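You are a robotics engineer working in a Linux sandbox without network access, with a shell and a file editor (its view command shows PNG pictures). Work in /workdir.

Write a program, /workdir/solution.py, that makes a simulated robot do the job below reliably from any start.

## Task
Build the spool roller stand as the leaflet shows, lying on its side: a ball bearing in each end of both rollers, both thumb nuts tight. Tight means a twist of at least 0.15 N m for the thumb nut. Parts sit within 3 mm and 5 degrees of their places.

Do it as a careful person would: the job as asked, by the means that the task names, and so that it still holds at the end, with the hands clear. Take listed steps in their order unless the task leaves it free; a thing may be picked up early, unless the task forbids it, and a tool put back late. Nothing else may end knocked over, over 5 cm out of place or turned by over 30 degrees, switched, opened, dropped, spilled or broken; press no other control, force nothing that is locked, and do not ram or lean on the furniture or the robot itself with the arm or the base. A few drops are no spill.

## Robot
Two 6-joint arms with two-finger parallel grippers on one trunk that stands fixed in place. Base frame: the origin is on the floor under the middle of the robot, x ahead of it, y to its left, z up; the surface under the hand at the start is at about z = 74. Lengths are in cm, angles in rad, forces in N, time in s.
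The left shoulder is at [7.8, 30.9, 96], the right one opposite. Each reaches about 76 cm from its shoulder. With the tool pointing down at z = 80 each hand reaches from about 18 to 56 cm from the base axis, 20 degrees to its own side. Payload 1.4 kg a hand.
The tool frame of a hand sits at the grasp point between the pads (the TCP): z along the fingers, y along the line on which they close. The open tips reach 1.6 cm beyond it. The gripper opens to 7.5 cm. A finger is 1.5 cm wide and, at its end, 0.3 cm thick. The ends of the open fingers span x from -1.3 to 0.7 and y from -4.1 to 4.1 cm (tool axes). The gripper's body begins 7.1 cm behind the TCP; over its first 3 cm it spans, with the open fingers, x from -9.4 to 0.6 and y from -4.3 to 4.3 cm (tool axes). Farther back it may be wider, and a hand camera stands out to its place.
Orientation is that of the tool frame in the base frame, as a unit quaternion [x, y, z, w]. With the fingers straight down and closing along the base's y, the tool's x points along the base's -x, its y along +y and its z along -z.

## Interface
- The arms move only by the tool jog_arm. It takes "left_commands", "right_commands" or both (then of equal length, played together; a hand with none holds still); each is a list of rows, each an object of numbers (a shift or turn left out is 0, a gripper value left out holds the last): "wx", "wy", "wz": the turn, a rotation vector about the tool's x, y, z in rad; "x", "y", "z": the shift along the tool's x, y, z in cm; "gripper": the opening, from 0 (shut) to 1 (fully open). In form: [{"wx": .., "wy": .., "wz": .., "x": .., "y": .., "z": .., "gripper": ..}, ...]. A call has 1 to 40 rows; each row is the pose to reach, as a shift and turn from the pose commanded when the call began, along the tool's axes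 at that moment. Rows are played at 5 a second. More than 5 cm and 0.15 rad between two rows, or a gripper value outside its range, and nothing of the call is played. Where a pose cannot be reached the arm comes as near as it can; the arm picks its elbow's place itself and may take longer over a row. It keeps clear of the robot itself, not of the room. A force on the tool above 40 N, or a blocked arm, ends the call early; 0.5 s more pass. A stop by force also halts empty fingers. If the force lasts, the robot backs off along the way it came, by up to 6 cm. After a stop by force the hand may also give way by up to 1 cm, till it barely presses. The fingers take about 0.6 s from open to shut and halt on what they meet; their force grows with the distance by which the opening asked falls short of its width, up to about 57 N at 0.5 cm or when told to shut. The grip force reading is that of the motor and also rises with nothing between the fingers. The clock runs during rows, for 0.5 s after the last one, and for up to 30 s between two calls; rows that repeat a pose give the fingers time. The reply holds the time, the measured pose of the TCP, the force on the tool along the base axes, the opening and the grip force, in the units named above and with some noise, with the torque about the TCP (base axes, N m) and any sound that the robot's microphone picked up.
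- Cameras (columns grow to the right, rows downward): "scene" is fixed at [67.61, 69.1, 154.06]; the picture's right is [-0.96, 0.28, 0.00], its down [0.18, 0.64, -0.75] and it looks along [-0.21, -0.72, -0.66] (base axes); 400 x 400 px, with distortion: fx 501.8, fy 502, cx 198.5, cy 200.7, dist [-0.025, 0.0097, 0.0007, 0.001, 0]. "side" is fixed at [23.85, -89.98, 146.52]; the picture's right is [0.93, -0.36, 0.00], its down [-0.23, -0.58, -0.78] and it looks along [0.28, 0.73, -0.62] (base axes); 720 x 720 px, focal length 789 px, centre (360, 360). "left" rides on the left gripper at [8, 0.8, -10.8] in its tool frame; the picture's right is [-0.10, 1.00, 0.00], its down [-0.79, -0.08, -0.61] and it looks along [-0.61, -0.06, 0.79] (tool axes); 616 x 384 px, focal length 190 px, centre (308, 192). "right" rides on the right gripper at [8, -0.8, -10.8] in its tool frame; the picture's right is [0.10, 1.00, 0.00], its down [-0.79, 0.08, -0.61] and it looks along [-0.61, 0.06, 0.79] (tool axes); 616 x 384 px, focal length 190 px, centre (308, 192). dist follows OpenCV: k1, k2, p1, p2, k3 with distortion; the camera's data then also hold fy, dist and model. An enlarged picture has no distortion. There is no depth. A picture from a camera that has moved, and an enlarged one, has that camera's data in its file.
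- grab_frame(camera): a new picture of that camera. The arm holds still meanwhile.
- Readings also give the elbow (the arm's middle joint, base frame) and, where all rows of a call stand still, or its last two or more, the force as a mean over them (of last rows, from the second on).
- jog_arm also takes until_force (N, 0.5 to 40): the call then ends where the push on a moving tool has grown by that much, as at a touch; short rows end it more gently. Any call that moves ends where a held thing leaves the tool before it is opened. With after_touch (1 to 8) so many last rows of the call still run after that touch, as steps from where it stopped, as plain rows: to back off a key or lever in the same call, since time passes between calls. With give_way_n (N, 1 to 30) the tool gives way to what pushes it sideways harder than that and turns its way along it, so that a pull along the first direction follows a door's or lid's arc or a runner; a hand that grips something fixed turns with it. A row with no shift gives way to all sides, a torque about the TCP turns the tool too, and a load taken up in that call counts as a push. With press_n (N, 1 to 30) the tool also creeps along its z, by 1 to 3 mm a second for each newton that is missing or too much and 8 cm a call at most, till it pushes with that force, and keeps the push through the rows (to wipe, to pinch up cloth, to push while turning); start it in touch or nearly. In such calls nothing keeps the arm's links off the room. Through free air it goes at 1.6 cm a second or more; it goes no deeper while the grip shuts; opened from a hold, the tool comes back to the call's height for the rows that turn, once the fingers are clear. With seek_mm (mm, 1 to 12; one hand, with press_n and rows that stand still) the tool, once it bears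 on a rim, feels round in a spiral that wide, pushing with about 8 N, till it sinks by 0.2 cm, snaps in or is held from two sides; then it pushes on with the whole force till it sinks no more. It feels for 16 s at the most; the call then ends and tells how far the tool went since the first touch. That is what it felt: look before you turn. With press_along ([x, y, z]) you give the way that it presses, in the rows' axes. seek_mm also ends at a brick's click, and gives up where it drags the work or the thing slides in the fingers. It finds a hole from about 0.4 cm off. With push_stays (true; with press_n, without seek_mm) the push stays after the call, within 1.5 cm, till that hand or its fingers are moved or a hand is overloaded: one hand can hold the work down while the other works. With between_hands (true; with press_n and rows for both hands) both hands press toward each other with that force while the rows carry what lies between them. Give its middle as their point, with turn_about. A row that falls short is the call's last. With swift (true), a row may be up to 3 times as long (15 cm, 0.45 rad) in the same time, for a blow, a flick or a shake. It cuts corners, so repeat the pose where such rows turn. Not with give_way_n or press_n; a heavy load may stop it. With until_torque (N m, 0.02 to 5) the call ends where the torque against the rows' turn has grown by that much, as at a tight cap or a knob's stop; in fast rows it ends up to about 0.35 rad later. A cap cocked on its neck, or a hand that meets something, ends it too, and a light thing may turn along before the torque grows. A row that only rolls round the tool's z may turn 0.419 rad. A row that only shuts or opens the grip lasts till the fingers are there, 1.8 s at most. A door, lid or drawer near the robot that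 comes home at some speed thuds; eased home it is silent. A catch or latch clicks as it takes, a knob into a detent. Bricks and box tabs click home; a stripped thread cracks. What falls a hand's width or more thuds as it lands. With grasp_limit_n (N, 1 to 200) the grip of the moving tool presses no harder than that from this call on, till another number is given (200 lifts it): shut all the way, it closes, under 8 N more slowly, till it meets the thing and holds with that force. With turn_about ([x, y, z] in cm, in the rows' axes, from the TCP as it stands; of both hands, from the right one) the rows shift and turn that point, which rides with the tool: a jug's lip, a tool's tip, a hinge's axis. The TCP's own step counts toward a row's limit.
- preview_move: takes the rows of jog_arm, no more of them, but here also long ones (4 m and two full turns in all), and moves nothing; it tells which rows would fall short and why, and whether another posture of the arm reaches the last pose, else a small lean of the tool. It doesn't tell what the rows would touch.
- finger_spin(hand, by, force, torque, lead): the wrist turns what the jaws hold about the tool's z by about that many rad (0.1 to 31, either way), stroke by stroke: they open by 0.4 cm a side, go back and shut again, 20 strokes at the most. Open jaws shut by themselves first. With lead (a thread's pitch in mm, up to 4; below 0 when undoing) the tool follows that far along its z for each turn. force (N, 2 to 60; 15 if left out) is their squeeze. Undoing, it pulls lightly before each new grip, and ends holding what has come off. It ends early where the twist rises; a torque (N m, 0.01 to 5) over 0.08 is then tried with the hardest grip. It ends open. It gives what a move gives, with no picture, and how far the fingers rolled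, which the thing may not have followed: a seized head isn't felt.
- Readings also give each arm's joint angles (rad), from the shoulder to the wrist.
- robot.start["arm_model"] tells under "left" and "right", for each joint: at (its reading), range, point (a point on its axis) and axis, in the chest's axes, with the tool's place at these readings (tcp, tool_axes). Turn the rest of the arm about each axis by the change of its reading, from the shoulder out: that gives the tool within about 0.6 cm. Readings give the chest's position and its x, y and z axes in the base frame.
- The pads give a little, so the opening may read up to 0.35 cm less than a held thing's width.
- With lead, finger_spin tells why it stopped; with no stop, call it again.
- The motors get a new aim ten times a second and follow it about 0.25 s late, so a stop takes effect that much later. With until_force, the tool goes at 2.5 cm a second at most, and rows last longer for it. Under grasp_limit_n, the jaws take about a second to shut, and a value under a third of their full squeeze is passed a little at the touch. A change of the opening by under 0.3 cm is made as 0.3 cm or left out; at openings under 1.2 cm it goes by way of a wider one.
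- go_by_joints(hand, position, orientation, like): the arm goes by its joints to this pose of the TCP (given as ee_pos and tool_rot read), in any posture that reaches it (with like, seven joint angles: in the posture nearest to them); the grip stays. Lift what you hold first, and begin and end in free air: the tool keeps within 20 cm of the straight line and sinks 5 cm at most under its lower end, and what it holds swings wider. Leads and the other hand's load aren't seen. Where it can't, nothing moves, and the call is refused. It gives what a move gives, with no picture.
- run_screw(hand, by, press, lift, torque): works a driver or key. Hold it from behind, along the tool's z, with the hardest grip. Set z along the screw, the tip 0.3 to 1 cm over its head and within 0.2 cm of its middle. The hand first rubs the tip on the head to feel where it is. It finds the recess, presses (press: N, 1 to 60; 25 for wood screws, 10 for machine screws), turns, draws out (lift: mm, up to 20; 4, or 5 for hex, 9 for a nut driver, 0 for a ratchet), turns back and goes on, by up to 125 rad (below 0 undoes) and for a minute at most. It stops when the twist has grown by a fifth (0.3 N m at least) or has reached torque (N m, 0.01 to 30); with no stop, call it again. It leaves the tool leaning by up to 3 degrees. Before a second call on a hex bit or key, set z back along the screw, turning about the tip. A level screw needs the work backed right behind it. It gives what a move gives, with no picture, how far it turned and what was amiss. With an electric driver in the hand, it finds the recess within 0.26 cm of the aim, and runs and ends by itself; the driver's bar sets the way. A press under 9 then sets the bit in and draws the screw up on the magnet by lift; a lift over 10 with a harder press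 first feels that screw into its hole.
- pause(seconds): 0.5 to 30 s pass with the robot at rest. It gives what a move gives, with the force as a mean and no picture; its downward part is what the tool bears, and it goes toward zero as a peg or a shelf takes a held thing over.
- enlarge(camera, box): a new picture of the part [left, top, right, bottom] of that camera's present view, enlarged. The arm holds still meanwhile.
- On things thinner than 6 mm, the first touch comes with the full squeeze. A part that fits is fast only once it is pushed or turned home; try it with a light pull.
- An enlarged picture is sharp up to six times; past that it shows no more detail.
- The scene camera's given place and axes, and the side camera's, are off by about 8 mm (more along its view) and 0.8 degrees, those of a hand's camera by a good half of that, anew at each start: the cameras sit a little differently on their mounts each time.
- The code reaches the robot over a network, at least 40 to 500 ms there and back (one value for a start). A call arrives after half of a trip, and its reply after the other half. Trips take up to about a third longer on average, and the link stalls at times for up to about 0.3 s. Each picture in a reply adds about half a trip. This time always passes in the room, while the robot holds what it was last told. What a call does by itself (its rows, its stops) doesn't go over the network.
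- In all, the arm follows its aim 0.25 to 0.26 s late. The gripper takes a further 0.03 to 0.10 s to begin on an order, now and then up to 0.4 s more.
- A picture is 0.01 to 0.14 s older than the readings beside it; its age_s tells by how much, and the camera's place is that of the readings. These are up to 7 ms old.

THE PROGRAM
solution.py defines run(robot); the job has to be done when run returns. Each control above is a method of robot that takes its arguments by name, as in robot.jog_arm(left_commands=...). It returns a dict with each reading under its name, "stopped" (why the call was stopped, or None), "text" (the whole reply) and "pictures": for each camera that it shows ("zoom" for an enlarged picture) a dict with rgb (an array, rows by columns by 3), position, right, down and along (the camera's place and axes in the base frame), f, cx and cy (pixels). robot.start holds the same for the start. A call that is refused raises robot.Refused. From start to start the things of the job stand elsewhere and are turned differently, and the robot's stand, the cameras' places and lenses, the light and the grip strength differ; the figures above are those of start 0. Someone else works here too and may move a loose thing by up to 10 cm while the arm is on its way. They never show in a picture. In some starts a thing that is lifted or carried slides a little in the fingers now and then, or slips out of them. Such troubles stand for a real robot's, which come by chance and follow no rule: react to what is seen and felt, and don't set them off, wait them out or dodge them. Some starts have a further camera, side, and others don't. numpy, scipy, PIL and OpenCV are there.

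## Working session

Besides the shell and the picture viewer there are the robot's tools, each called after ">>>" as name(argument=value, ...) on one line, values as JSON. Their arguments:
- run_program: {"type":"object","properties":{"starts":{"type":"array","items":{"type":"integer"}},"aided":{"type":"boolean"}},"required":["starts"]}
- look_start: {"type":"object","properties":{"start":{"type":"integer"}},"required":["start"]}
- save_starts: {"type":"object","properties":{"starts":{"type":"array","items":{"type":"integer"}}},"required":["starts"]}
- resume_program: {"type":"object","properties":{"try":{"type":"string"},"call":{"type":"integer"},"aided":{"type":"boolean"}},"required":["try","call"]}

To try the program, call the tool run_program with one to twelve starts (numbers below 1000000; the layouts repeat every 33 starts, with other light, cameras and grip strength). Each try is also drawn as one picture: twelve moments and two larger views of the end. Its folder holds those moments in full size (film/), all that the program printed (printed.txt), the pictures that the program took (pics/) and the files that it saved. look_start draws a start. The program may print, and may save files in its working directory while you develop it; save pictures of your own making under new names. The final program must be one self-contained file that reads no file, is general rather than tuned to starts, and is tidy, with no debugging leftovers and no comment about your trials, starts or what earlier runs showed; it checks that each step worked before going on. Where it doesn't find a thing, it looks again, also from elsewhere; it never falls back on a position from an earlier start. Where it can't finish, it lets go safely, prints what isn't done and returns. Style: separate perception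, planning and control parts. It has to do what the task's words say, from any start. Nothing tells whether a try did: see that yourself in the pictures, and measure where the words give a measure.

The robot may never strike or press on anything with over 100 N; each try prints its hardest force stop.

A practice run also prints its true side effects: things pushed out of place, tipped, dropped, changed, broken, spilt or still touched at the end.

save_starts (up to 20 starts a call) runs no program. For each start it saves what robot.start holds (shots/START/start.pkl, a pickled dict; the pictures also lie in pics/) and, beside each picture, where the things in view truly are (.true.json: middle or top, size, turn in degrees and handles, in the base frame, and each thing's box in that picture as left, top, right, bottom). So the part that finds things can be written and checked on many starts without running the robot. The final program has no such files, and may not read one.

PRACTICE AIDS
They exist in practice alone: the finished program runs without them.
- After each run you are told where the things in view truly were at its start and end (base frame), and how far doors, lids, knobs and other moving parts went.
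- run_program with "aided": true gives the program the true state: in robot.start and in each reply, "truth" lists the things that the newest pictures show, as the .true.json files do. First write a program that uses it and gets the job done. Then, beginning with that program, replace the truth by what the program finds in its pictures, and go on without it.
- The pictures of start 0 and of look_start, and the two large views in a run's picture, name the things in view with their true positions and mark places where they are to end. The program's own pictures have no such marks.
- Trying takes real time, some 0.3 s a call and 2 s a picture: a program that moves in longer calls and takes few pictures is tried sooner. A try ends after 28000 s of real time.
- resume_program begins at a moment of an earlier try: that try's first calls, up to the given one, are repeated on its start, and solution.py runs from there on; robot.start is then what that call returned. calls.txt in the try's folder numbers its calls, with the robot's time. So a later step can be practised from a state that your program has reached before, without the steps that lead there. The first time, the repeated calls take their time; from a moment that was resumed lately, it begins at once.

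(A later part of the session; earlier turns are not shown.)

```bash
cd /workdir; cat src/f_plan.py
```

```text
# ======================================================================================
# Planning: ways to hold each part
# ======================================================================================

FULL_OPENING = 7.5
POINTING_DOWN = np.diag([-1.0, 1.0, -1.0])
JOINT_MARGIN = 0.04
NO_PLAN = np.inf, None, None


class Trouble(Exception):
    """A step did not work out."""


class Missing(Trouble):
    """A part does not show where it should be."""


def tool_rotation(course, tilt=0.0, roll=0.0):
    """Fingers down and the camera behind them, then tilted forward along the course and rolled sideways."""
    return rot_z(course) @ rot([0, -tilt, 0]) @ POINTING_DOWN @ rot([roll, 0, 0])


def course_of(tool):
    return float(np.arctan2(-tool[0, 1], tool[1, 1]))


def tilt_of(tool):
    return float(np.arctan2(-tool[2, 0], -tool[2, 2]))


@dataclass
class Hold:
    """The tool's pose in a part's axes, the part's width between the pads, and the opening to come with."""
    tool: np.ndarray
    width: float
    opening: float
    cost: float
    swing: np.ndarray = field(default_factory=pose)       # the step that the tool makes on the part as the fingers close
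    part: np.ndarray = field(default_factory=pose)        # for a fallen part, its own axes as it is taken


def pinch(point, course, tilt, width, spare, roll=0.0, cost=0.0):
    """A hold whose fingertips come down to the level of this point, on both sides of it."""
    rotation = tool_rotation(course, tilt, roll)
    contact = np.array([0.05 + 0.5 * tilt, 0, 1.6])
    place = np.asarray(point) + UP * (0.55 - abs(contact[0])) * abs(np.sin(tilt)) - rotation @ contact
    return Hold(pose(place, rotation), width, min(width + spare, FULL_OPENING), cost)


def tilted(point, course, width, spare, best, most=45):
    """Holds at all tilts; those near the best one, in degrees, cost least."""
    return [pinch(point, course, tilt * DEG, width, spare, cost=((tilt - best) / 22) ** 2)
            for tilt in range(0, most + 1, 5)]


def side_plate_holds():
    """Holds at the middle and the ends. To reach a far plate the fingers come askew, and turn it as they close."""
    holds = [replace(hold, cost=hold.cost + 1) for hold in tilted((0, 0, 0.12), 0, Plate.width, 1.8, 10)]
    for along, tilt, askew in itertools.product((0, -5.8, 5.8), range(0, 41, 10), range(-4, 5)):
        if tilt >= 30 or not askew:
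            point, cost = (along, 0, -0.25), ((tilt - 10) / 22) ** 2 + abs(along) / 2 + 1.5 * abs(askew)
            hold = pinch(point, 6 * askew * DEG, tilt * DEG, Plate.width, 1.8 + abs(askew) / 4, -2 * askew * DEG, cost)
            holds.append(replace(hold, swing=inv(hold.tool) @ pinch(point, 0, tilt * DEG, 0, 0).tool))
    return holds


def righting_holds(point, width, spare):
    """Holds on a fallen part, most of them so steep that the tool can swing through a right angle."""
    return [pinch(point, course, tilt * DEG, width, spare, cost=0.5 * (tilt < 0))
            for course in (0, np.pi) for tilt in (-35, -30, -25, 0, 20, 30, 35, 40, 45)]


HOLDS = {
    SIDE_PLATE: side_plate_holds(),
    BRACE: tilted((0, 0, 6.4), np.pi / 2, Brace.width, 1.8, 15),
    ROLLER: tilted((0, 0, 6.5), 0, 2 * Roller.flange_radius, 1.8, 15),
    BEARING: tilted((0, 0, 0.12), 0, 2 * Bearing.radius, 1.6, 10, 40),
    NUT: tilted((0, 0, 0.25), 0, 2 * Nut.radius, 1.6, 0, 40),
    LYING_BRACE: righting_holds((2.2, 0, 0.12), Brace.width, 1.8),
    LYING_ROLLER: righting_holds((3.55, 0, 1.1), 2 * Roller.flange_radius, 1.8),
}


def stand_holds(stand):
    """The stand is held by an axle, or by the side plate once a nut keeps that on."""
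    if stand.has(NUT):
        return tilted((0, 0, SidePlate.seat - 0.25), 0, Plate.width, 1.8, 10, 30)
    height = 9.45 if stand.has(SIDE_PLATE) else 8.7 if stand.has(BRACE) else 7.0
    return [hold for course in np.arange(0, 360, 15) * DEG
            for hold in tilted((Plate.pitch, 0, height), course, 2 * AxlePlate.radius, 2.6, 10)]


def nut_tool(place, course, tilt):
    """The tool's pose for turning the nut whose underside is at this place."""
    return pinch(place + 0.5 * UP, course, tilt, 0, 0).tool


def steadying_holds(end):
    """Holds on one end of the side plate that lean away from the other end, in the stand's axes."""
    return [pinch((end * 6.3, 0, 8.3), np.pi * (end > 0), tilt * DEG, Plate.width, 1.8, cost=((tilt - 50) / 22) ** 2)
            for tilt in (30, 40, 50, 60)]


@dataclass
class Sweep:
    """How a hand turns a nut: the tool's tilt, and the courses at which a stroke begins and ends."""
    hand: str
    tilt: float
    first: float
    last: float

    @property
    def span(self):
        return self.first - self.last


def equivalents(shape, where):
    """All poses in which the part would look the same."""
    step = shape.symmetry or 15 * DEG
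    return np.array([where @ pose(rotation=rot_z(turn)) for turn in np.arange(0, 2 * np.pi - 1e-6, step)])


# ======================================================================================
# Planning: reach, clearance and paths
# ======================================================================================

class Planner:
    """Chooses holds, places and paths from what is believed."""
    TRAVEL_LEVEL = BENCH + 12.5       # no part on the bench reaches up to here
    RUN_IN = 0.9
    BACK_OFF = np.array([0.011, 0, 0, 0, 0.03, 0.04])

    def __init__(self, belief, bench):
        self.belief, self.bench = belief, bench

    def obstacles(self, without=()):
        """Points on the known parts, and points on whatever else covers the bench."""
        parts = [apply(t.pose, t.shape.skin()) for t in self.belief.things if t not in without]
        return np.vstack(parts + [np.zeros((0, 3))]), self.bench.clutter()

    @staticmethod
    def clearance(tool, opening, obstacles):
        """The gaps that the fingers leave, and that the rest of the hand leaves."""
        parts, clutter = (apply(inv(tool), p[np.linalg.norm(p - tool[:3, 3], axis=1) < 34]) for p in obstacles)
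        fingers = gripper_solids(opening)[:-1]
        near = parts[np.linalg.norm(parts, axis=1) < 14]
        finger_gap = min(solid.distance(near).min(initial=9.0) for solid in fingers)
        if min(apply(tool, solid.skin)[:, 2].min() for solid in fingers) < BENCH:
            finger_gap = 0.0
        everything = np.vstack([parts, clutter])
        hand_gap = min(min(solid.distance(everything).min(initial=9.0), apply(tool, solid.skin)[:, 2].min() - BENCH)
                       for solid in (GRIPPER_BODY, HAND_CAMERA, WRIST))
        return finger_gap, hand_gap

    def reach_costs(self, hand, tools, rises):
        """What each of these tool poses costs in posture, when the tool has to be that much higher too."""
        costs = 0.0
        for rise in rises:
            joints, room = self.belief.joints_for(hand, pose(UP * rise) @ tools)
            elbow = 8 * np.clip(0.9 - joints[..., 2], 0, None) + 2 * np.clip(joints[..., 2] - 2.5, 0, None)
            awkward = 4 * np.clip(0.2 - room, 0, None) + 0.15 * joints[..., 5] ** 2 + elbow
            costs = np.maximum(costs, np.where(room > JOINT_MARGIN, awkward, np.inf))
        return costs

    def best_of(self, tools, costs, opening, obstacles):
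        """The cheapest of these tool poses once clearance is counted in, as its cost and index."""
        best = np.inf, 0
        for index in np.argsort(costs):
            if costs[index] >= best[0]:
                break
            finger_gap, hand_gap = self.clearance(tools[index], opening, obstacles)
            if finger_gap > 0.05 and hand_gap > 0.3:
                best = min(best, (costs[index] + 2 * max(0.8 - finger_gap, 0) + max(2 - hand_gap, 0), index))
        return best

    def best_pose(self, hand, shape, where, tool, opening, rises, obstacles):
        """The best of the poses that look like where, for a part that is held so; gives its cost too."""
        choices = equivalents(shape, where)
        tools = choices @ tool
        cost, index = self.best_of(tools, self.reach_costs(hand, tools, rises), opening, obstacles)
        return cost, choices[index]

    def transfer(self, thing, goal, rises, holds=None, hands=HANDS, way=None):
        """The cost, the hand and the hold, in the thing's axes, that take it to the goal best.

        At the goal it is upright, unless way is the shape that it has when fallen.
        """
        shape, way = thing.shape, way or thing.shape.part
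        obstacles = self.obstacles([thing])
        holds = HOLDS[shape] if holds is None else holds
        starts, ends = equivalents(shape, thing.pose), equivalents(way, goal) @ way.inner @ inv(shape.inner)
        picks = starts @ np.array([hold.tool for hold in holds])[:, None]
        places = ends @ np.array([hold.tool @ hold.swing for hold in holds])[:, None]
        best = NO_PLAN
        for hand in hands:
            pick_costs, place_costs = self.reach_costs(hand, picks, (0, 3.5)), self.reach_costs(hand, places, rises)
            bounds = pick_costs.min(1) + place_costs.min(1) + [hold.cost for hold in holds]
            for k in np.argsort(bounds):
                if bounds[k] >= best[0]:
                    break
                hold = holds[k]
                pick_cost, index = self.best_of(picks[k], pick_costs[k], hold.opening, obstacles)
                place_cost, _ = self.best_of(places[k], place_costs[k], hold.width + 0.7, obstacles)
                if pick_cost + place_cost + hold.cost < best[0]:
                    turn = inv(thing.pose) @ starts[index]
                    part = turn @ shape.inner if isinstance(shape, Fallen) else hold.part
                    best = pick_cost + place_cost + hold.cost, hand, replace(hold, tool=turn @ hold.tool, part=part)
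        return best

    def rooms(self, shape, spots, without=None):
        """How much bare bench a part would have around it in each of these poses."""
        bare = self.bench.bare & (self.bench.inland > 1.5)
        if without:
            bare |= self.bench.beneath(without.shape, without.pose, 1.0)
        for thing in self.belief.things:
            if thing is not without:
                bare &= ~self.bench.beneath(thing.shape, thing.pose, 1.5 if thing.shape.height > 5 else 0.5)
        outline = np.einsum("sij,nj->sni", spots[:, :3, :3], shape.skin()[::4]) + spots[:, None, :3, 3]
        return self.bench.distances(bare)[self.bench.index(outline)].min(1)

    def spot_costs(self, spots):
        """How ill these poses suit the stand: far from a hand, askew, short of room, or in the way of low parts."""
        room = self.rooms(PLATE, spots, self.belief.stand)
        axles = spots[:, None, :2, 3] + spots[:, None, :2, 0] * [[-Plate.pitch], [Plate.pitch]]
        far = np.max([np.linalg.norm(axles - chain.shoulder[:2], axis=-1).max(1) for chain in self.belief.chains.values()], 0)
        askew = np.arcsin(np.clip(np.abs(spots[:, 0, 0]), 0, 1))
        costs = (np.clip(far - 47, 0, None) / 8) ** 2 + (askew / (28 * DEG)) ** 3 + (np.clip(5 - room, 0, None) / 3) ** 2
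        for thing in self.belief.things:
            if thing.shape.height < 5:
                local = np.einsum("sji,snj->sni", spots[:, :3, :3], apply(thing.pose, thing.shape.skin()[::7]) - spots[:, None, :3, 3])
                gaps = np.linalg.norm(np.clip(np.abs(local[..., :2]) - [Plate.length / 2, Plate.width / 2], 0, None), axis=-1)
                costs += (np.clip(5.5 - gaps.mean(1), 0, None) / 1.2) ** 2
        return np.where(room > 0.9, costs, np.inf)

    def work_spots(self):
        """Better poses for the stand than its present one, the best first."""
        stand = self.belief.stand
        grid = itertools.product(np.arange(33, 56), np.arange(-18, 19), np.arange(60, 121, 7.5) * DEG)
        spots = np.array([pose((x, y, BENCH), rot_z(turn)) for x, y, turn in grid])
        costs = self.spot_costs(spots)
        present = self.spot_costs(stand.pose[None])[0] if stand else np.inf
        return self.spread_out(spots, np.where(costs + 0.8 < present, costs, np.inf), 2.5)

    def free_spots(self, shape, near):
        """Poses in which a part has room on the bench, the nearest first."""
        turns = np.arange(0, max(shape.symmetry, DEG), np.pi / 6)
        places = [(x, y, BENCH) for x, y in itertools.product(np.arange(28, 56), np.arange(-46, 47))]
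        spots = np.array([pose(place, rot_z(turn)) for place in places for turn in turns]).reshape(len(places), -1, 4, 4)
        room = self.rooms(shape, spots.reshape(-1, 4, 4)).reshape(len(places), -1).min(1)
        costs = np.linalg.norm(spots[:, 0, :2, 3] - near[:2], axis=1) + 6 * np.clip(6 - room, 0, None)
        chosen = self.spread_out(spots[:, 0], np.where(room > 1.0, costs, np.inf), 5.0)
        return [spot @ pose(rotation=rot_z(turn)) for spot in chosen for turn in turns]

    @staticmethod
    def spread_out(spots, costs, apart, count=8):
        chosen = []
        for index in np.argsort(costs):
            if np.isinf(costs[index]) or len(chosen) == count:
                break
            if all(norm(spots[index, :3, 3] - other[:3, 3]) > apart for other in chosen):
                chosen.append(spots[index])
        return chosen

    def nearer_hand(self, point):
        return min(HANDS, key=lambda hand: norm(point[:2] - self.belief.chains[hand].shoulder[:2]))

    def vantage(self, hand, point, swerve=0.0):
        """A pose from which the hand's camera sees this point clear of the fingers."""
        course = self.belief.chains[hand].bearing(point) + swerve
        for tilt in np.arange(0, 36, 5) * DEG:
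            rotation = tool_rotation(course, tilt)
            camera = rotation @ Belief.CAMERA_AT
            ahead = (BENCH + 18 + camera[2] - point[2]) * np.tan(tilt + 20 * DEG)
            place = np.r_[point[:2] - camera[:2] - ahead * radial(course)[:2], BENCH + 18]
            tool = pose(np.maximum(place, [26, -np.inf, 0]), rotation)
            if self.belief.joints_for(hand, tool)[1] > JOINT_MARGIN:
                break
        return tool

    @staticmethod
    def gap_between(tools, openings):
        """The room that two hands leave between them."""
        solids = [[s.moved(tool) for s in gripper_solids(opening) + [HAND_CAMERA, WRIST]]
                  for tool, opening in zip(tools, openings)]
        skins = [np.vstack([solid.skin for solid in hand]) for hand in solids]
        return min(solid.distance(skin).min() for hand, skin in zip(solids, skins[::-1]) for solid in hand)

    def sweep(self, hand, place, tilts, partner):
        """The cost of the best stroke for a nut at this place, and that stroke; partner is the other tool's pose."""
        obstacles = self.obstacles()
        step, most = 10 * DEG, 16
        courses = self.belief.chains[hand].bearing(place) + step * np.arange(-12, 13)
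        best = np.inf, None
        for tilt in tilts:
            tools = np.array([nut_tool(place, course, tilt) for course in courses])
            costs = self.reach_costs(hand, tools, (-0.7, 2.5))
            for k in np.flatnonzero(np.isfinite(costs)):
                gap = min(self.clearance(tools[k], 2 * Nut.radius + 1.2, obstacles)[1],
                          self.gap_between((tools[k], partner), (4.0, Plate.width)) - 1.2)
                costs[k] += max(2 - gap, 0) if gap > 0.3 else np.inf
            for count in range(3, most + 1):
                means = np.convolve(costs, np.ones(count + 1) / (count + 1), "valid")
                cost = means.min() + 2 * (most / count - 1) + tilt ** 2
                if cost < best[0]:
                    best = cost, Sweep(hand, tilt, courses[means.argmin() + count], courses[means.argmin()])
        return best

    def teamwork(self, stand, end):
        """How one hand steadies the stand while the other turns the nut at this end: cost, hold and sweep."""
        place = apply(stand, (end * Plate.pitch, 0, Nut.seat))
        hand = "left" if place[1] > stand[1, 3] else "right"
        best = NO_PLAN
        for hold in steadying_holds(-end):
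            tools = stand @ hold.tool[None]
            cost, _ = self.best_of(tools, self.reach_costs(OTHER[hand], tools, (0, 3)), hold.opening, self.obstacles())
            if cost + hold.cost < best[0]:
                extra, sweep = self.sweep(hand, place, np.arange(10, 41, 10) * DEG, tools[0])
                best = min(best, (cost + hold.cost + extra, hold, sweep), key=lambda plan: plan[0])
        return best

    def arc(self, hand, start, centre, angle, step, sink=0.0):
        """Joints that turn the tool clockwise about the vertical through a point while it sinks."""
        shares = np.linspace(0, 1, int(abs(angle) / step) + 2)[1:]
        turns = np.array([pose(centre - UP * sink * share, rot_z(-angle * share)) for share in shares])
        return self.eased(hand, turns @ pose(-centre) @ start)

    def way_back(self, hand, target, centre):
        """Joints that pause for the fingers to open, and then wind the tool back round a point and down on the target."""
        here, gate = self.belief.tool(hand), shifted(target, UP * self.RUN_IN)
        angle = wrap(course_of(target) - course_of(here) - np.pi / 2) + np.pi / 2
        above = pose(centre, rot_z(-angle)) @ pose(-centre) @ gate
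        return np.vstack([self.eased(hand, np.array([here] * 4)), self.line(hand, above, 0.7),
                          self.arc(hand, above, centre, -angle, 0.14),
                          self.run_in(hand, self.eased(hand, target[None])[0], self.BACK_OFF)])

    def eased(self, hand, targets):
        """Joints for these poses, each tilted outward and drawn inward as far as it takes to reach it."""
        chain = self.belief.chains[hand]
        joints, room = self.belief.joints_for(hand, targets)
        for tilt in np.arange(2, 60, 2) * DEG:
            short = np.flatnonzero(room < JOINT_MARGIN / 2)
            if not len(short):
                return joints
            outward = radial(chain.bearing(targets[short, :3, 3]))
            turns = Rotation.from_rotvec(np.cross(outward, UP) * tilt).as_matrix()
            places = targets[short, :3, 3] - outward * max(tilt - 20 * DEG, 0) * 20
            joints[short], room[short] = self.belief.joints_for(hand, poses(places, turns @ targets[short, :3, :3]))
        raise Trouble(f"the {hand} hand cannot reach {targets[-1, :3, 3].round(1)}")

    def line(self, hand, target, step, start=None):
        """Joints along a straight line, in steps of about that many cm."""
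        start = self.belief.tool(hand) if start is None else start
        change = difference(start, target)
        count = int(np.ceil(max(norm(change[:3]) / step, norm(change[3:]) / min(0.08 * step, 0.11), 1e-3)))
        return self.eased(hand, np.array([stepped(start, change * k / count) for k in range(1, count + 1)]))

    def lifted(self, hand, tool):
        """The same pose, raised till the hand and its load pass over everything."""
        points = [FINGERS[1][0].skin, HAND_CAMERA.skin]
        load = self.belief.loads[hand]
        if load:
            points.append(apply(load.pose, load.shape.skin()))
        return shifted(tool, UP * max(0.0, self.TRAVEL_LEVEL - apply(tool, np.vstack(points))[:, 2].min()))

    def route(self, hand, target):
        """Joints that raise the hand, and joints that swing it across and bring it straight down on the target."""
        start = self.belief.tool(hand)
        rise = self.line(hand, self.lifted(hand, start), 1.8)
        gate = shifted(target, UP * self.RUN_IN)
        above = self.lifted(hand, gate)
        descent = np.vstack([self.eased(hand, above[None]), self.line(hand, gate, 1.8, above)])
        shares = np.linspace(0, 1, 200)[:, None]
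        joints = rise[-1] + (descent[0] - rise[-1]) * shares
        tools = self.belief.tool(hand, joints)
        spans = np.array([difference(a, b) for a, b in itertools.pairwise(tools)])
        length = np.maximum(np.linalg.norm(spans[:, :3], axis=1) / 3.2, np.linalg.norm(spans[:, 3:], axis=1) / 0.11)
        count = int(np.ceil(1.25 * length.sum())) + 1
        phases = np.linspace(0, 1, count + 1)[1:]
        picked = np.searchsorted(np.cumsum(length), (phases - 0.25 * np.sin(2 * np.pi * phases) / (2 * np.pi)) * length.sum())
        swing = self.eased(hand, np.array([self.lifted(hand, tool) for tool in tools[np.minimum(picked, 199)]]))
        return rise, np.vstack([swing, descent, self.run_in(hand, self.eased(hand, target[None])[0], self.BACK_OFF)])

    def run_in(self, hand, goal, back_off):
        """The last stretch to a goal, on which each joint moves the same way every time and so takes up its play."""
        gate = self.eased(hand, shifted(self.belief.tool(hand, goal), UP * self.RUN_IN)[None])[0]
        drops, sides = np.array([[1, 1, 1, 0.8, 0.55, 0.3, 0.1, 0], [1, 1, 1, 0.6, 0.25, 0, 0, 0]])[..., None]
        return goal + (gate - goal) * drops - back_off * sides

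    def correction(self, hand, target, point):
        """A hop that brings a point on the tool to where the target has it, sparing the sticky wrist if it can."""
        joints = self.belief.joints[hand]
        change = self.eased(hand, target[None])[0] - joints
        if np.abs(change[4:]).max() > 0.009:
            return self.run_in(hand, joints + change, self.BACK_OFF)
        tool, motion = self.belief.chains[hand].motion(joints)
        effect = np.diag([1, 1, 1, 3, 3, 3]) @ carried(tool[:3, :3] @ point, np.eye(3)) @ motion
        change[:4] += np.linalg.lstsq(effect[:, :4], effect[:, 4:] @ change[4:], rcond=None)[0]
        change[4:] = 0
        return self.run_in(hand, joints + change, self.BACK_OFF * [1, 0, 0, 0, 0, 0])
```

```bash
cd /workdir; cat src/c_vision.py src/d_belief.py
```

```text
# ======================================================================================
# Perception: pictures, and fitting a shape to the edges in them
# ======================================================================================

WOOD = np.array([1.0, 0.72, 0.39])
CHANNELS = {                      # weights on red, green and blue once the bench has the colour WOOD
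    "orange": (1.0, -1.39, 0.0),
    "red": (1.0, -0.5, -0.5),
    "blue": (-0.8, 0.0, 0.8),
    "pale": (-0.39, 0.0, 1.0),
    "steel": (-0.39, 0.0, 1.0),
    "bright": (0.5, 0.4, 0.1),
    "dark": (0.5, 0.4, 0.1),
    "any": (0.4, 0.4, 0.3),       # edges in this channel may rise or fall
}
CHANNEL_INDEX = {name: i for i, name in enumerate(CHANNELS)}


def camera_pose(data):
    return pose(data["position"], nearest_rotation(np.column_stack([data["right"], data["down"], data["along"]])))


def colour_gains(rgb):
    """The factors that give the bench in this picture the colour WOOD."""
    colours = rgb.reshape(-1, 3) + 1.0
    redder, yellower = np.log(colours[:, 0] / colours[:, 1]), np.log(colours[:, 1] / colours[:, 2])
    wooden = (redder > 0.05) & (redder < 0.55) & (yellower > 0.4) & (yellower < 0.95) & (colours[:, 0] > 60)
    return WOOD / np.median(colours[wooden] if wooden.any() else colours, axis=0)


class Picture:
    """A picture with its camera's pose and its colours scaled to those of the bench."""

    def __init__(self, data, gains):
        self.rgb = data["rgb"].astype(np.float32) * gains.astype(np.float32)
        self.pose = camera_pose(data)
        self.f = float(data["f"])
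        self.centre = np.array([data["cx"], data["cy"]], float) - 0.5
        self.size = np.array(self.rgb.shape[1::-1])
        self.channels = self.rgb @ np.array(list(CHANNELS.values()), np.float32).T
        steel, dark = (self.channels[..., CHANNEL_INDEX[name]] for name in ("steel", "dark"))
        steel[:], dark[:] = steel.clip(None, 0.22), -np.sqrt(dark + 0.01)
        self.blockers = []
        self.known_gradients = {}

    def project(self, points):
        local = apply(inv(self.pose), points)
        return self.centre + self.f * local[..., :2] / np.maximum(local[..., 2:], 0.1)

    def ray(self, pixels):
        flat = (np.asarray(pixels, float) - self.centre) / self.f
        return unit(np.concatenate([flat, np.ones_like(flat[..., :1])], -1)) @ self.pose[:3, :3].T

    def on_level(self, pixels, height):
        """Where the rays through these pixels meet a level plane."""
        rays = self.ray(pixels)
        reach = (height - self.pose[2, 3]) / np.minimum(rays[..., 2:], -1e-3)
        return self.pose[:3, 3] + rays * reach

    def holds(self, pixels, margin=2):
        return np.all((pixels >= margin) & (pixels <= self.size - 1 - margin), axis=-1)

    def sample(self, pixels, image=None):
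        image = self.rgb if image is None else image
        grid = np.asarray(pixels, np.float32).reshape(len(pixels), -1, 2)
        values = cv2.remap(image, grid[..., 0], grid[..., 1], cv2.INTER_LINEAR, borderMode=cv2.BORDER_REPLICATE)
        return values.reshape(np.shape(pixels)[:-1] + image.shape[2:])

    def gradients(self, blur):
        """For each pixel and channel, the rise across an edge that is about blur pixels wide."""
        if blur not in self.known_gradients:
            smooth = cv2.GaussianBlur(self.channels, (0, 0), blur)
            self.known_gradients[blur] = np.stack(np.gradient(smooth, axis=(1, 0)), -1) * 2.5 * blur
        return self.known_gradients[blur]

    def sees(self, points, blockers=()):
        """Which of these points lie in the picture and behind none of the solids."""
        eye = self.pose[:3, 3]
        seen = self.holds(self.project(points)) & ((points - eye) @ self.pose[:3, 2] > 1)
        for solid in itertools.chain(self.blockers, blockers):
            seen[seen] = ~solid.blocks(eye, points[seen])
        return seen


@dataclass
class Fit:
    pose: np.ndarray
    spread: np.ndarray            # covariance of the shift and turn, in the shape's axes
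    matched: np.ndarray           # for each edge point in view, whether it lies on an edge

    def good(self, share=0.6, count=20):
        return self.matched.sum() >= max(count, share * len(self.matched))


def edge_offsets(picture, pixels, normals, channels, reach):
    """Along each normal, the offset of the likeliest rising edge within reach, and whether there is one."""
    stride = max(0.5, reach.max() / 12)
    steps = np.arange(-reach.max() - 2, reach.max() + 2.01, stride)
    sideways = np.array([-1.5, 0.0, 1.5])[:, None] * np.stack([-normals[:, 1], normals[:, 0]], -1)[:, None]
    grid = pixels[:, None, None] + steps[:, None, None] * normals[:, None, None] + sideways[:, None]
    profiles = np.zeros(grid.shape[:2], np.float32)
    for channel in np.unique(channels):
        rows = channels == channel
        profiles[rows] = picture.sample(grid[rows], picture.channels[..., channel]).mean(-1)
    blur = max(0.8 / stride, 0.8)
    taps = np.arange(-int(3 * blur + 0.5), int(3 * blur + 0.5) + 1)
    kernel = taps * np.exp(-0.5 * (taps / blur) ** 2)
    rise = cv2.filter2D(profiles, -1, (kernel / kernel[taps > 0].sum())[None].astype(np.float32),
                        borderType=cv2.BORDER_REPLICATE)
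    rise = np.where((channels == CHANNEL_INDEX["any"])[:, None], np.abs(rise), rise)
    middle = rise[:, 1:-1]
    peaks = (middle > rise[:, :-2]) & (middle >= rise[:, 2:]) & (middle > 0.02)
    merit = np.where(peaks, np.sqrt(np.clip(middle, 0, 0.25)) * np.exp(-0.5 * (steps[1:-1] / reach[:, None]) ** 2), 0)
    best = merit.argmax(1) + 1
    rows = np.arange(len(best))
    before, at, after = rise[rows, best - 1], rise[rows, best], rise[rows, best + 1]
    offsets = steps[best] + stride * 0.5 * (before - after) / np.minimum(before - 2 * at + after, -1e-9)
    return offsets, merit.max(1) > 0


@dataclass
class Outline:
    """The edge points of a shape as a picture would show them."""
    edges: Edges
    pixels: np.ndarray
    normals: np.ndarray
    slopes: np.ndarray            # pixels along the normal for each shift and turn of the shape
    scale: float                  # pixels per cm


def outline_in(picture, shape, where, blockers=()):
    to_camera = inv(picture.pose) @ where
    eye = inv(to_camera)[:3, 3]
    edges = shape.edges(eye)
    seen = picture.sees(apply(where, edges.points), blockers)
    for solid in shape.solids:
        seen[seen] = ~solid.blocks(eye, edges.points[seen])
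    if seen.sum() < 3:
        return None
    edges = edges.subset(seen)
    local = apply(to_camera, edges.points)
    pixels = picture.centre + picture.f * local[:, :2] / local[:, 2:]
    slope = np.zeros((len(local), 2, 3))
    slope[:, 0, 0] = slope[:, 1, 1] = 1
    slope[:, :, 2] = -local[:, :2] / local[:, 2:]
    slope = (picture.f / local[:, 2])[:, None, None] * slope @ to_camera[:3, :3]
    along = unit(np.einsum("nij,nj->ni", slope, edges.tangents))
    normals = np.stack([-along[:, 1], along[:, 0]], -1)
    normals *= np.sign(np.einsum("ni,nij,nj->n", normals, slope, edges.rising) + 1e-12)[:, None]
    push = np.einsum("ni,nij->nj", normals, slope)
    slopes = np.hstack([push, np.cross(edges.points, push)])
    return Outline(edges, pixels, normals, slopes, picture.f / np.median(local[:, 2]))


def measure_edges(shape, where, picture, reach_cm, blockers):
    """For the shape's edge points in view: offsets to the picture's edges, and how a step changes them."""
    outline = outline_in(picture, shape, where, blockers)
    if outline is None:
        return None
    reach = np.maximum(2.0, (reach_cm + outline.edges.play) * outline.scale + 2 * (outline.edges.play > 0))
    offsets, found = edge_offsets(picture, outline.pixels, outline.normals, outline.edges.channels, reach)
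    found &= (outline.edges.channels != CHANNEL_INDEX["any"]) | (reach_cm < 0.1)
    return offsets, found, outline.slopes, outline.edges.weights, reach


def search_shape(shape, picture, guesses, radius, blockers=(), grain=0.12):
    """Slides each guess's outline over the picture by up to radius; gives the best pose and its score."""
    best = guesses[0], 0.0
    for guess in guesses:
        outline = outline_in(picture, shape, guess, blockers)
        if outline is None:
            continue
        stride = max(1.0, grain * outline.scale)
        gradients = picture.gradients(round(stride))
        span = np.arange(-int(radius * outline.scale / stride), int(radius * outline.scale / stride) + 1) * stride
        shifts = np.stack(np.meshgrid(span, span), -1).reshape(-1, 2)
        shifts = shifts[np.hypot(*shifts.T) <= span[-1] + 1e-6]
        some = slice(None, None, 1 + len(outline.pixels) // 150)
        spots = np.clip(np.round(outline.pixels[some] + shifts[:, None]).astype(int), 0, picture.size - 1)
        local = gradients[spots[..., 1], spots[..., 0], outline.edges.channels[some]]
        across = np.einsum("snk,nk->sn", local, outline.normals[some])
        score = (np.clip(across / 0.08, 0, 1) * (across / (np.hypot(local[..., 0], local[..., 1]) + 1e-6)) ** 4).mean(1)
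        score *= 1 - 0.1 * np.square(shifts).sum(1) / max(span[-1] ** 2, 1)
        if score.max() > best[1]:
            anchor = apply(guess, outline.edges.points.mean(0))
            moved = picture.on_level(picture.project(anchor) + shifts[score.argmax()], anchor[2])
            best = shifted(guess, moved - anchor), float(score.max())
    return best


def fit_shape(shape, pictures, guess, doubt, reach=0.6, blockers=(), start=None):
    """Moves a shape from a guessed pose onto the edges in the pictures.

    doubt is the covariance of the guess: three shifts and three turns in the shape's axes.
    reach is how far from its edges the search starts.
    """
    stiffness = np.linalg.inv(doubt)
    where = guess if start is None else start
    result = Fit(where, doubt, np.zeros(0, bool))
    reaches = [r for r in reach * 0.6 ** np.arange(10) if r > 0.1] + [0.09, 0.07, 0.05]
    for reach_cm in [reach] + reaches:
        found = [measure_edges(shape, where, p, reach_cm, blockers) for p in pictures]
        found = [m for m in found if m is not None]
        if not found:
            return result
        offsets, valid, slopes, weights, limit = (np.concatenate(column) for column in zip(*found))
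        drift = difference(guess, where)
        step = np.zeros(6)
        for share in (1.5, 1.0, 0.7, 0.5):
            width = np.maximum(limit * share, 1.2)
            misses = offsets - slopes @ step
            trust = weights * valid * np.clip(1 - (misses / width) ** 2, 0, 1) ** 2 / np.maximum(0.5 * width, 0.9) ** 2
            information = slopes.T @ (slopes * trust[:, None]) + stiffness
            step = np.linalg.solve(information, slopes.T @ (trust * offsets) - stiffness @ drift)
        where = stepped(where, step)
        close = valid & (np.abs(offsets - slopes @ step) < np.maximum(0.4 * limit, 1.0))
        result = Fit(where, np.linalg.inv(information), close)
    return result


def doubt_of(*deviations):
    return np.diag(np.square(np.hstack(deviations), dtype=float))


def find_shape(shape, pictures, guess, doubt, blockers=()):
    """Fits a shape from the guess and, if that may be far off and does not fit well, after a coarse search."""
    shift, turn = (np.sqrt(np.linalg.eigvalsh(doubt[k:k + 3, k:k + 3])[-1]) for k in (0, 3))
    radius = np.linalg.norm(shape.skin(), axis=1).max()
    plain = fit_shape(shape, pictures, guess, doubt, 0.3, blockers)
    if shift + turn * radius < 0.15 or plain.good(0.95):
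        return plain
    steps = int(min(2.5 * np.sqrt(doubt[5, 5]), shape.symmetry / 2) / (4 * DEG))
    guesses = [guess @ pose(rotation=rot_z(k * 4 * DEG)) for k in range(-steps, steps + 1)]
    start, _ = search_shape(shape, pictures[0], guesses, np.clip(3 * shift, 0.5, 4.0), blockers)
    searched = fit_shape(shape, pictures, guess, doubt, np.clip(2 * turn * radius, 0.3, 0.8), blockers, start)
    return max(plain, searched, key=lambda fit: fit.matched.sum() - 0.4 * len(fit.matched))


def locate_camera(picture, nominal, opening):
    """The camera's true pose in the tool's axes, from the outline of the fingers."""
    fingers = FingerOutline(opening)
    picture.pose, picture.blockers = nominal, []
    span = np.arange(-1.4, 1.41, 0.07)
    shifts = np.stack(np.meshgrid(span, span), -1).reshape(-1, 2)
    gradients = picture.gradients(2)[:, :, CHANNEL_INDEX["bright"]]
    best, start = 0.0, np.eye(4)
    for depth in np.arange(-2.0, 2.01, 0.25):
        guess = pose(nominal[:3, 2] * depth)
        outline = outline_in(picture, fingers, guess)
        spots = np.clip(np.round(outline.pixels + shifts[:, None] * outline.scale).astype(int), 0, picture.size - 1)
        score = np.clip((gradients[spots[..., 1], spots[..., 0]] * outline.normals).sum(-1) / 0.15, 0, 1).mean(1)
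        if score.max() > best:
            best, start = score.max(), shifted(guess, nominal[:3, :2] @ shifts[score.argmax()])
    fit = fit_shape(fingers, [picture], np.eye(4), doubt_of([1.0] * 3, [0.003] * 3), 0.2, start=start)
    return inv(fit.pose) @ nominal if fit.good(0.75) else None


# ======================================================================================
# Perception: where the hands and the things truly are
# ======================================================================================

BENCH = 74.0


@dataclass(eq=False)
class Thing:
    """A part that stands or lies somewhere."""
    shape: Shape
    pose: np.ndarray

    @property
    def place(self):
        return self.pose[:3, 3]


@dataclass
class Load:
    """A part in the fingers, with its pose in the tool's axes."""
    shape: Shape
    pose: np.ndarray
    width: float


def carried(lever, axes):
    """Maps a shift and turn at one point, in base axes, to those at a point lever away, in the given axes."""
    return np.block([[axes.T, -axes.T @ skew(lever)], [np.zeros((3, 3)), axes.T]])


class Belief:
    """A Kalman filter over the errors of both arms' readings and the poses of the things on the bench."""

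    ARM_DOUBT = np.array([[0.03, 0.03, 0.03, 0.045, 0.045, 0.055],      # the zero of each joint
                          [0.0, 0.02, 0.02, 0.03, 0.03, 0.03],          # how it sags under the hand's weight
                          [0.003, 0.003, 0.003, 0.004, 0.004, 0.004],   # its error in the present posture alone
                          [0.7, 0.7, 0.7, 0.012, 0.014, 0.002],         # shift and turn of the shoulder
                          [0.15, 0.15, 0.15, 0.008, 0.008, 0.008]])     # and of the fingers on the wrist
    JOINT_NOISE = np.array([0.0015, 0.001, 0.001, 0.0015, 0.0015, 0.0015])
    HAND_WEIGHT_AT, CAMERA_AT = np.array([-4.5, 0.0, -14.0]), np.array([8.0, 0.0, -10.8])

    def __init__(self, start):
        self.chains = {hand: Chain(start, hand) for hand in HANDS}
        self.joints = {hand: chain.home.copy() for hand, chain in self.chains.items()}
        self.errors = {hand: np.zeros_like(self.ARM_DOUBT) for hand in HANDS}
        self.openings = {hand: float(start[hand + "_width"]) for hand in HANDS}
        self.loads = dict.fromkeys(HANDS)
        self.things = []
        self.last_seen = dict.fromkeys(NEEDED, np.array([45.0, 0.0, BENCH]))
        self.slots = {}
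        self.covariance = np.zeros((0, 0))
        for hand in HANDS:
            self.open_slot(hand, self.ARM_DOUBT.ravel())

    def open_slot(self, key, deviations):
        size = len(self.covariance)
        self.slots[key] = np.arange(size, size + len(deviations))
        self.covariance = block_diag(self.covariance, doubt_of(deviations))

    # ---- the arms

    def levers(self, tool, motion):
        arm = tool[..., :3, :3] @ self.HAND_WEIGHT_AT
        return (motion[..., 4, :] * arm[..., :1] - motion[..., 3, :] * arm[..., 1:2] - motion[..., 2, :]) / 40

    def ends(self, hand):
        """The corrections that stand before and behind the arm's chain."""
        shoulder = pose(self.chains[hand].shoulder)
        return stepped(shoulder, self.errors[hand][3]) @ inv(shoulder), stepped(np.eye(4), self.errors[hand][4])

    def bend(self, hand, joints):
        zero, sag, local = self.errors[hand][:3]
        return zero + local + sag * self.levers(*self.chains[hand].motion(joints))

    def tool(self, hand, joints=None):
        """The tool's true pose at these readings of the joints, or at the present ones."""
        joints = self.joints[hand] if joints is None else joints
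        before, behind = self.ends(hand)
        return before @ self.chains[hand].forward(joints + self.bend(hand, joints)) @ behind

    def joints_for(self, hand, targets):
        """The readings at which the tool truly has these poses, and the room that they leave to the limits.

        The wrist's stop goes by where the tool truly is, which may be a little farther out than is believed.
        """
        chain, (before, behind) = self.chains[hand], self.ends(hand)
        bent, reached = chain.inverse(inv(before) @ targets @ inv(behind))
        joints = bent - self.bend(hand, bent - self.bend(hand, bent))
        farther = poses(targets[..., :3, 3] + radial(chain.bearing(targets[..., :3, 3])), targets[..., :3, :3])
        wrist = chain.inverse(farther, bent.reshape(-1, 6), 2)[0][..., 3]
        return joints, np.where(reached, np.minimum(chain.room(joints), chain.WRIST_STOP - wrist), -1.0)

    def arm_moved(self, hand, joints):
        local = self.slots[hand][12:18]
        keep = np.exp(-norm(joints - self.joints[hand]) / 0.6)
        self.joints[hand] = joints
        self.errors[hand][2] *= keep
        self.covariance[local] *= keep
        self.covariance[:, local] *= keep
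        self.covariance[local, local] += (1 - keep ** 2) * self.ARM_DOUBT[2] ** 2 + self.JOINT_NOISE ** 2

    def arm_pushed(self, hand):
        """A load bends the arm in ways that its readings do not show."""
        local = self.slots[hand][12:18]
        self.covariance[local, local] += self.ARM_DOUBT[2] ** 2

    # ---- the things

    def add(self, shape, where, shift, turn, rise=0.02):
        thing = Thing(shape, where)
        self.things.append(thing)
        self.open_slot(thing, np.zeros(6))
        self.put(thing, where, shift, turn, rise)
        return thing

    def put(self, thing, where, shift, turn, rise=0.02):
        """Forgets where the thing was, and takes it to be about here."""
        slot = self.slots[thing]
        thing.pose = where
        self.covariance[slot] = self.covariance[:, slot] = 0
        self.covariance[slot, slot] = np.square([shift, shift, rise, 0.002, 0.002, turn if thing.shape.symmetry else 1e-4])

    def remove(self, thing):
        self.things.remove(thing)
        gone = self.slots.pop(thing)
        self.covariance = np.delete(np.delete(self.covariance, gone, 0), gone, 1)
        self.slots = {key: slot - len(gone) * (slot > gone[0]) for key, slot in self.slots.items()}

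    def lose(self, shape, where):
        """Notes where to look first for what has gone from this pose."""
        self.last_seen.update((part, place[:3, 3]) for part, place in shape.pieces(where))

    def loosen(self, thing, shift, turn):
        """The thing may have been moved by about so much."""
        level = self.slots[thing][[0, 1, 5]]
        self.covariance[level, level] += np.square([shift, shift, turn if thing.shape.symmetry else 0])

    def all(self, shape):
        return [thing for thing in self.things if thing.shape.part is shape]

    def pieces(self):
        """All parts on the bench and on the stand, each with its pose."""
        return [piece for thing in self.things for piece in thing.shape.pieces(thing.pose)]

    def lacking(self, shape):
        """How many parts of this shape are neither on the bench, nor on the stand, nor in a hand."""
        held = [piece for load in self.loads.values() if load for piece in load.shape.pieces(load.pose)]
        return NEEDED[shape] - sum(part is shape for part, _ in self.pieces() + held)

    def holder_of(self, kind):
        return next((hand for hand, load in self.loads.items() if load and isinstance(load.shape, kind)), None)

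    @property
    def stand(self):
        return next((thing for thing in self.things if isinstance(thing.shape, AxlePlate)), None)

    def expectation(self, hand, thing):
        """How each unknown moves the thing as this hand's camera sees it, and how far that may be off in all."""
        tool, motion = self.chains[hand].motion(self.joints[hand] + self.bend(hand, self.joints[hand]))
        at_tool = np.hstack([motion, motion * self.levers(tool, motion), motion,
                             carried(tool[:3, 3] - self.chains[hand].shoulder, np.eye(3)),
                             block_diag(tool[:3, :3], tool[:3, :3])])
        slopes = np.zeros((6, len(self.covariance)))
        slopes[:, self.slots[hand]] = -carried(thing.place - tool[:3, 3], thing.pose[:3, :3]) @ at_tool
        slopes[:, self.slots[thing]] = np.eye(6)
        depth = apply(inv(thing.pose) @ tool, self.CAMERA_AT) * thing.shape.depth_error
        noise = doubt_of(np.repeat(thing.shape.fit_error, 3)) + block_diag(np.outer(depth, depth), np.zeros((3, 3)))
        return slopes, slopes @ self.covariance @ slopes.T + noise

    def correct(self, hand, thing, fit):
        """Takes in a fit that began from the expectation; refuses one that is too unlikely."""
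        slopes, doubt = self.expectation(hand, thing)
        step = difference(thing.pose, fit.pose)
        if step @ np.linalg.solve(doubt, step) > 45:
            return False
        self.update(slopes, doubt, step, fit.spread)
        return True

    def rest_at(self, thing, height):
        """The thing is now known to rest this high above the bench."""
        slopes = np.eye(len(self.covariance))[self.slots[thing][2:3]]
        noise = doubt_of(0.02)
        self.update(slopes, slopes @ self.covariance @ slopes.T + noise, np.array([BENCH + height - thing.place[2]]), 0)

    def update(self, slopes, doubt, step, spread):
        gain = np.linalg.solve(doubt, slopes @ self.covariance).T
        change = gain @ step
        self.covariance -= gain @ (doubt - spread) @ gain.T
        self.covariance = (self.covariance + self.covariance.T) / 2
        for each in HANDS:
            self.errors[each] += change[self.slots[each]].reshape(self.ARM_DOUBT.shape)
        for each in self.things:
            each.pose = stepped(each.pose, change[self.slots[each]])
```

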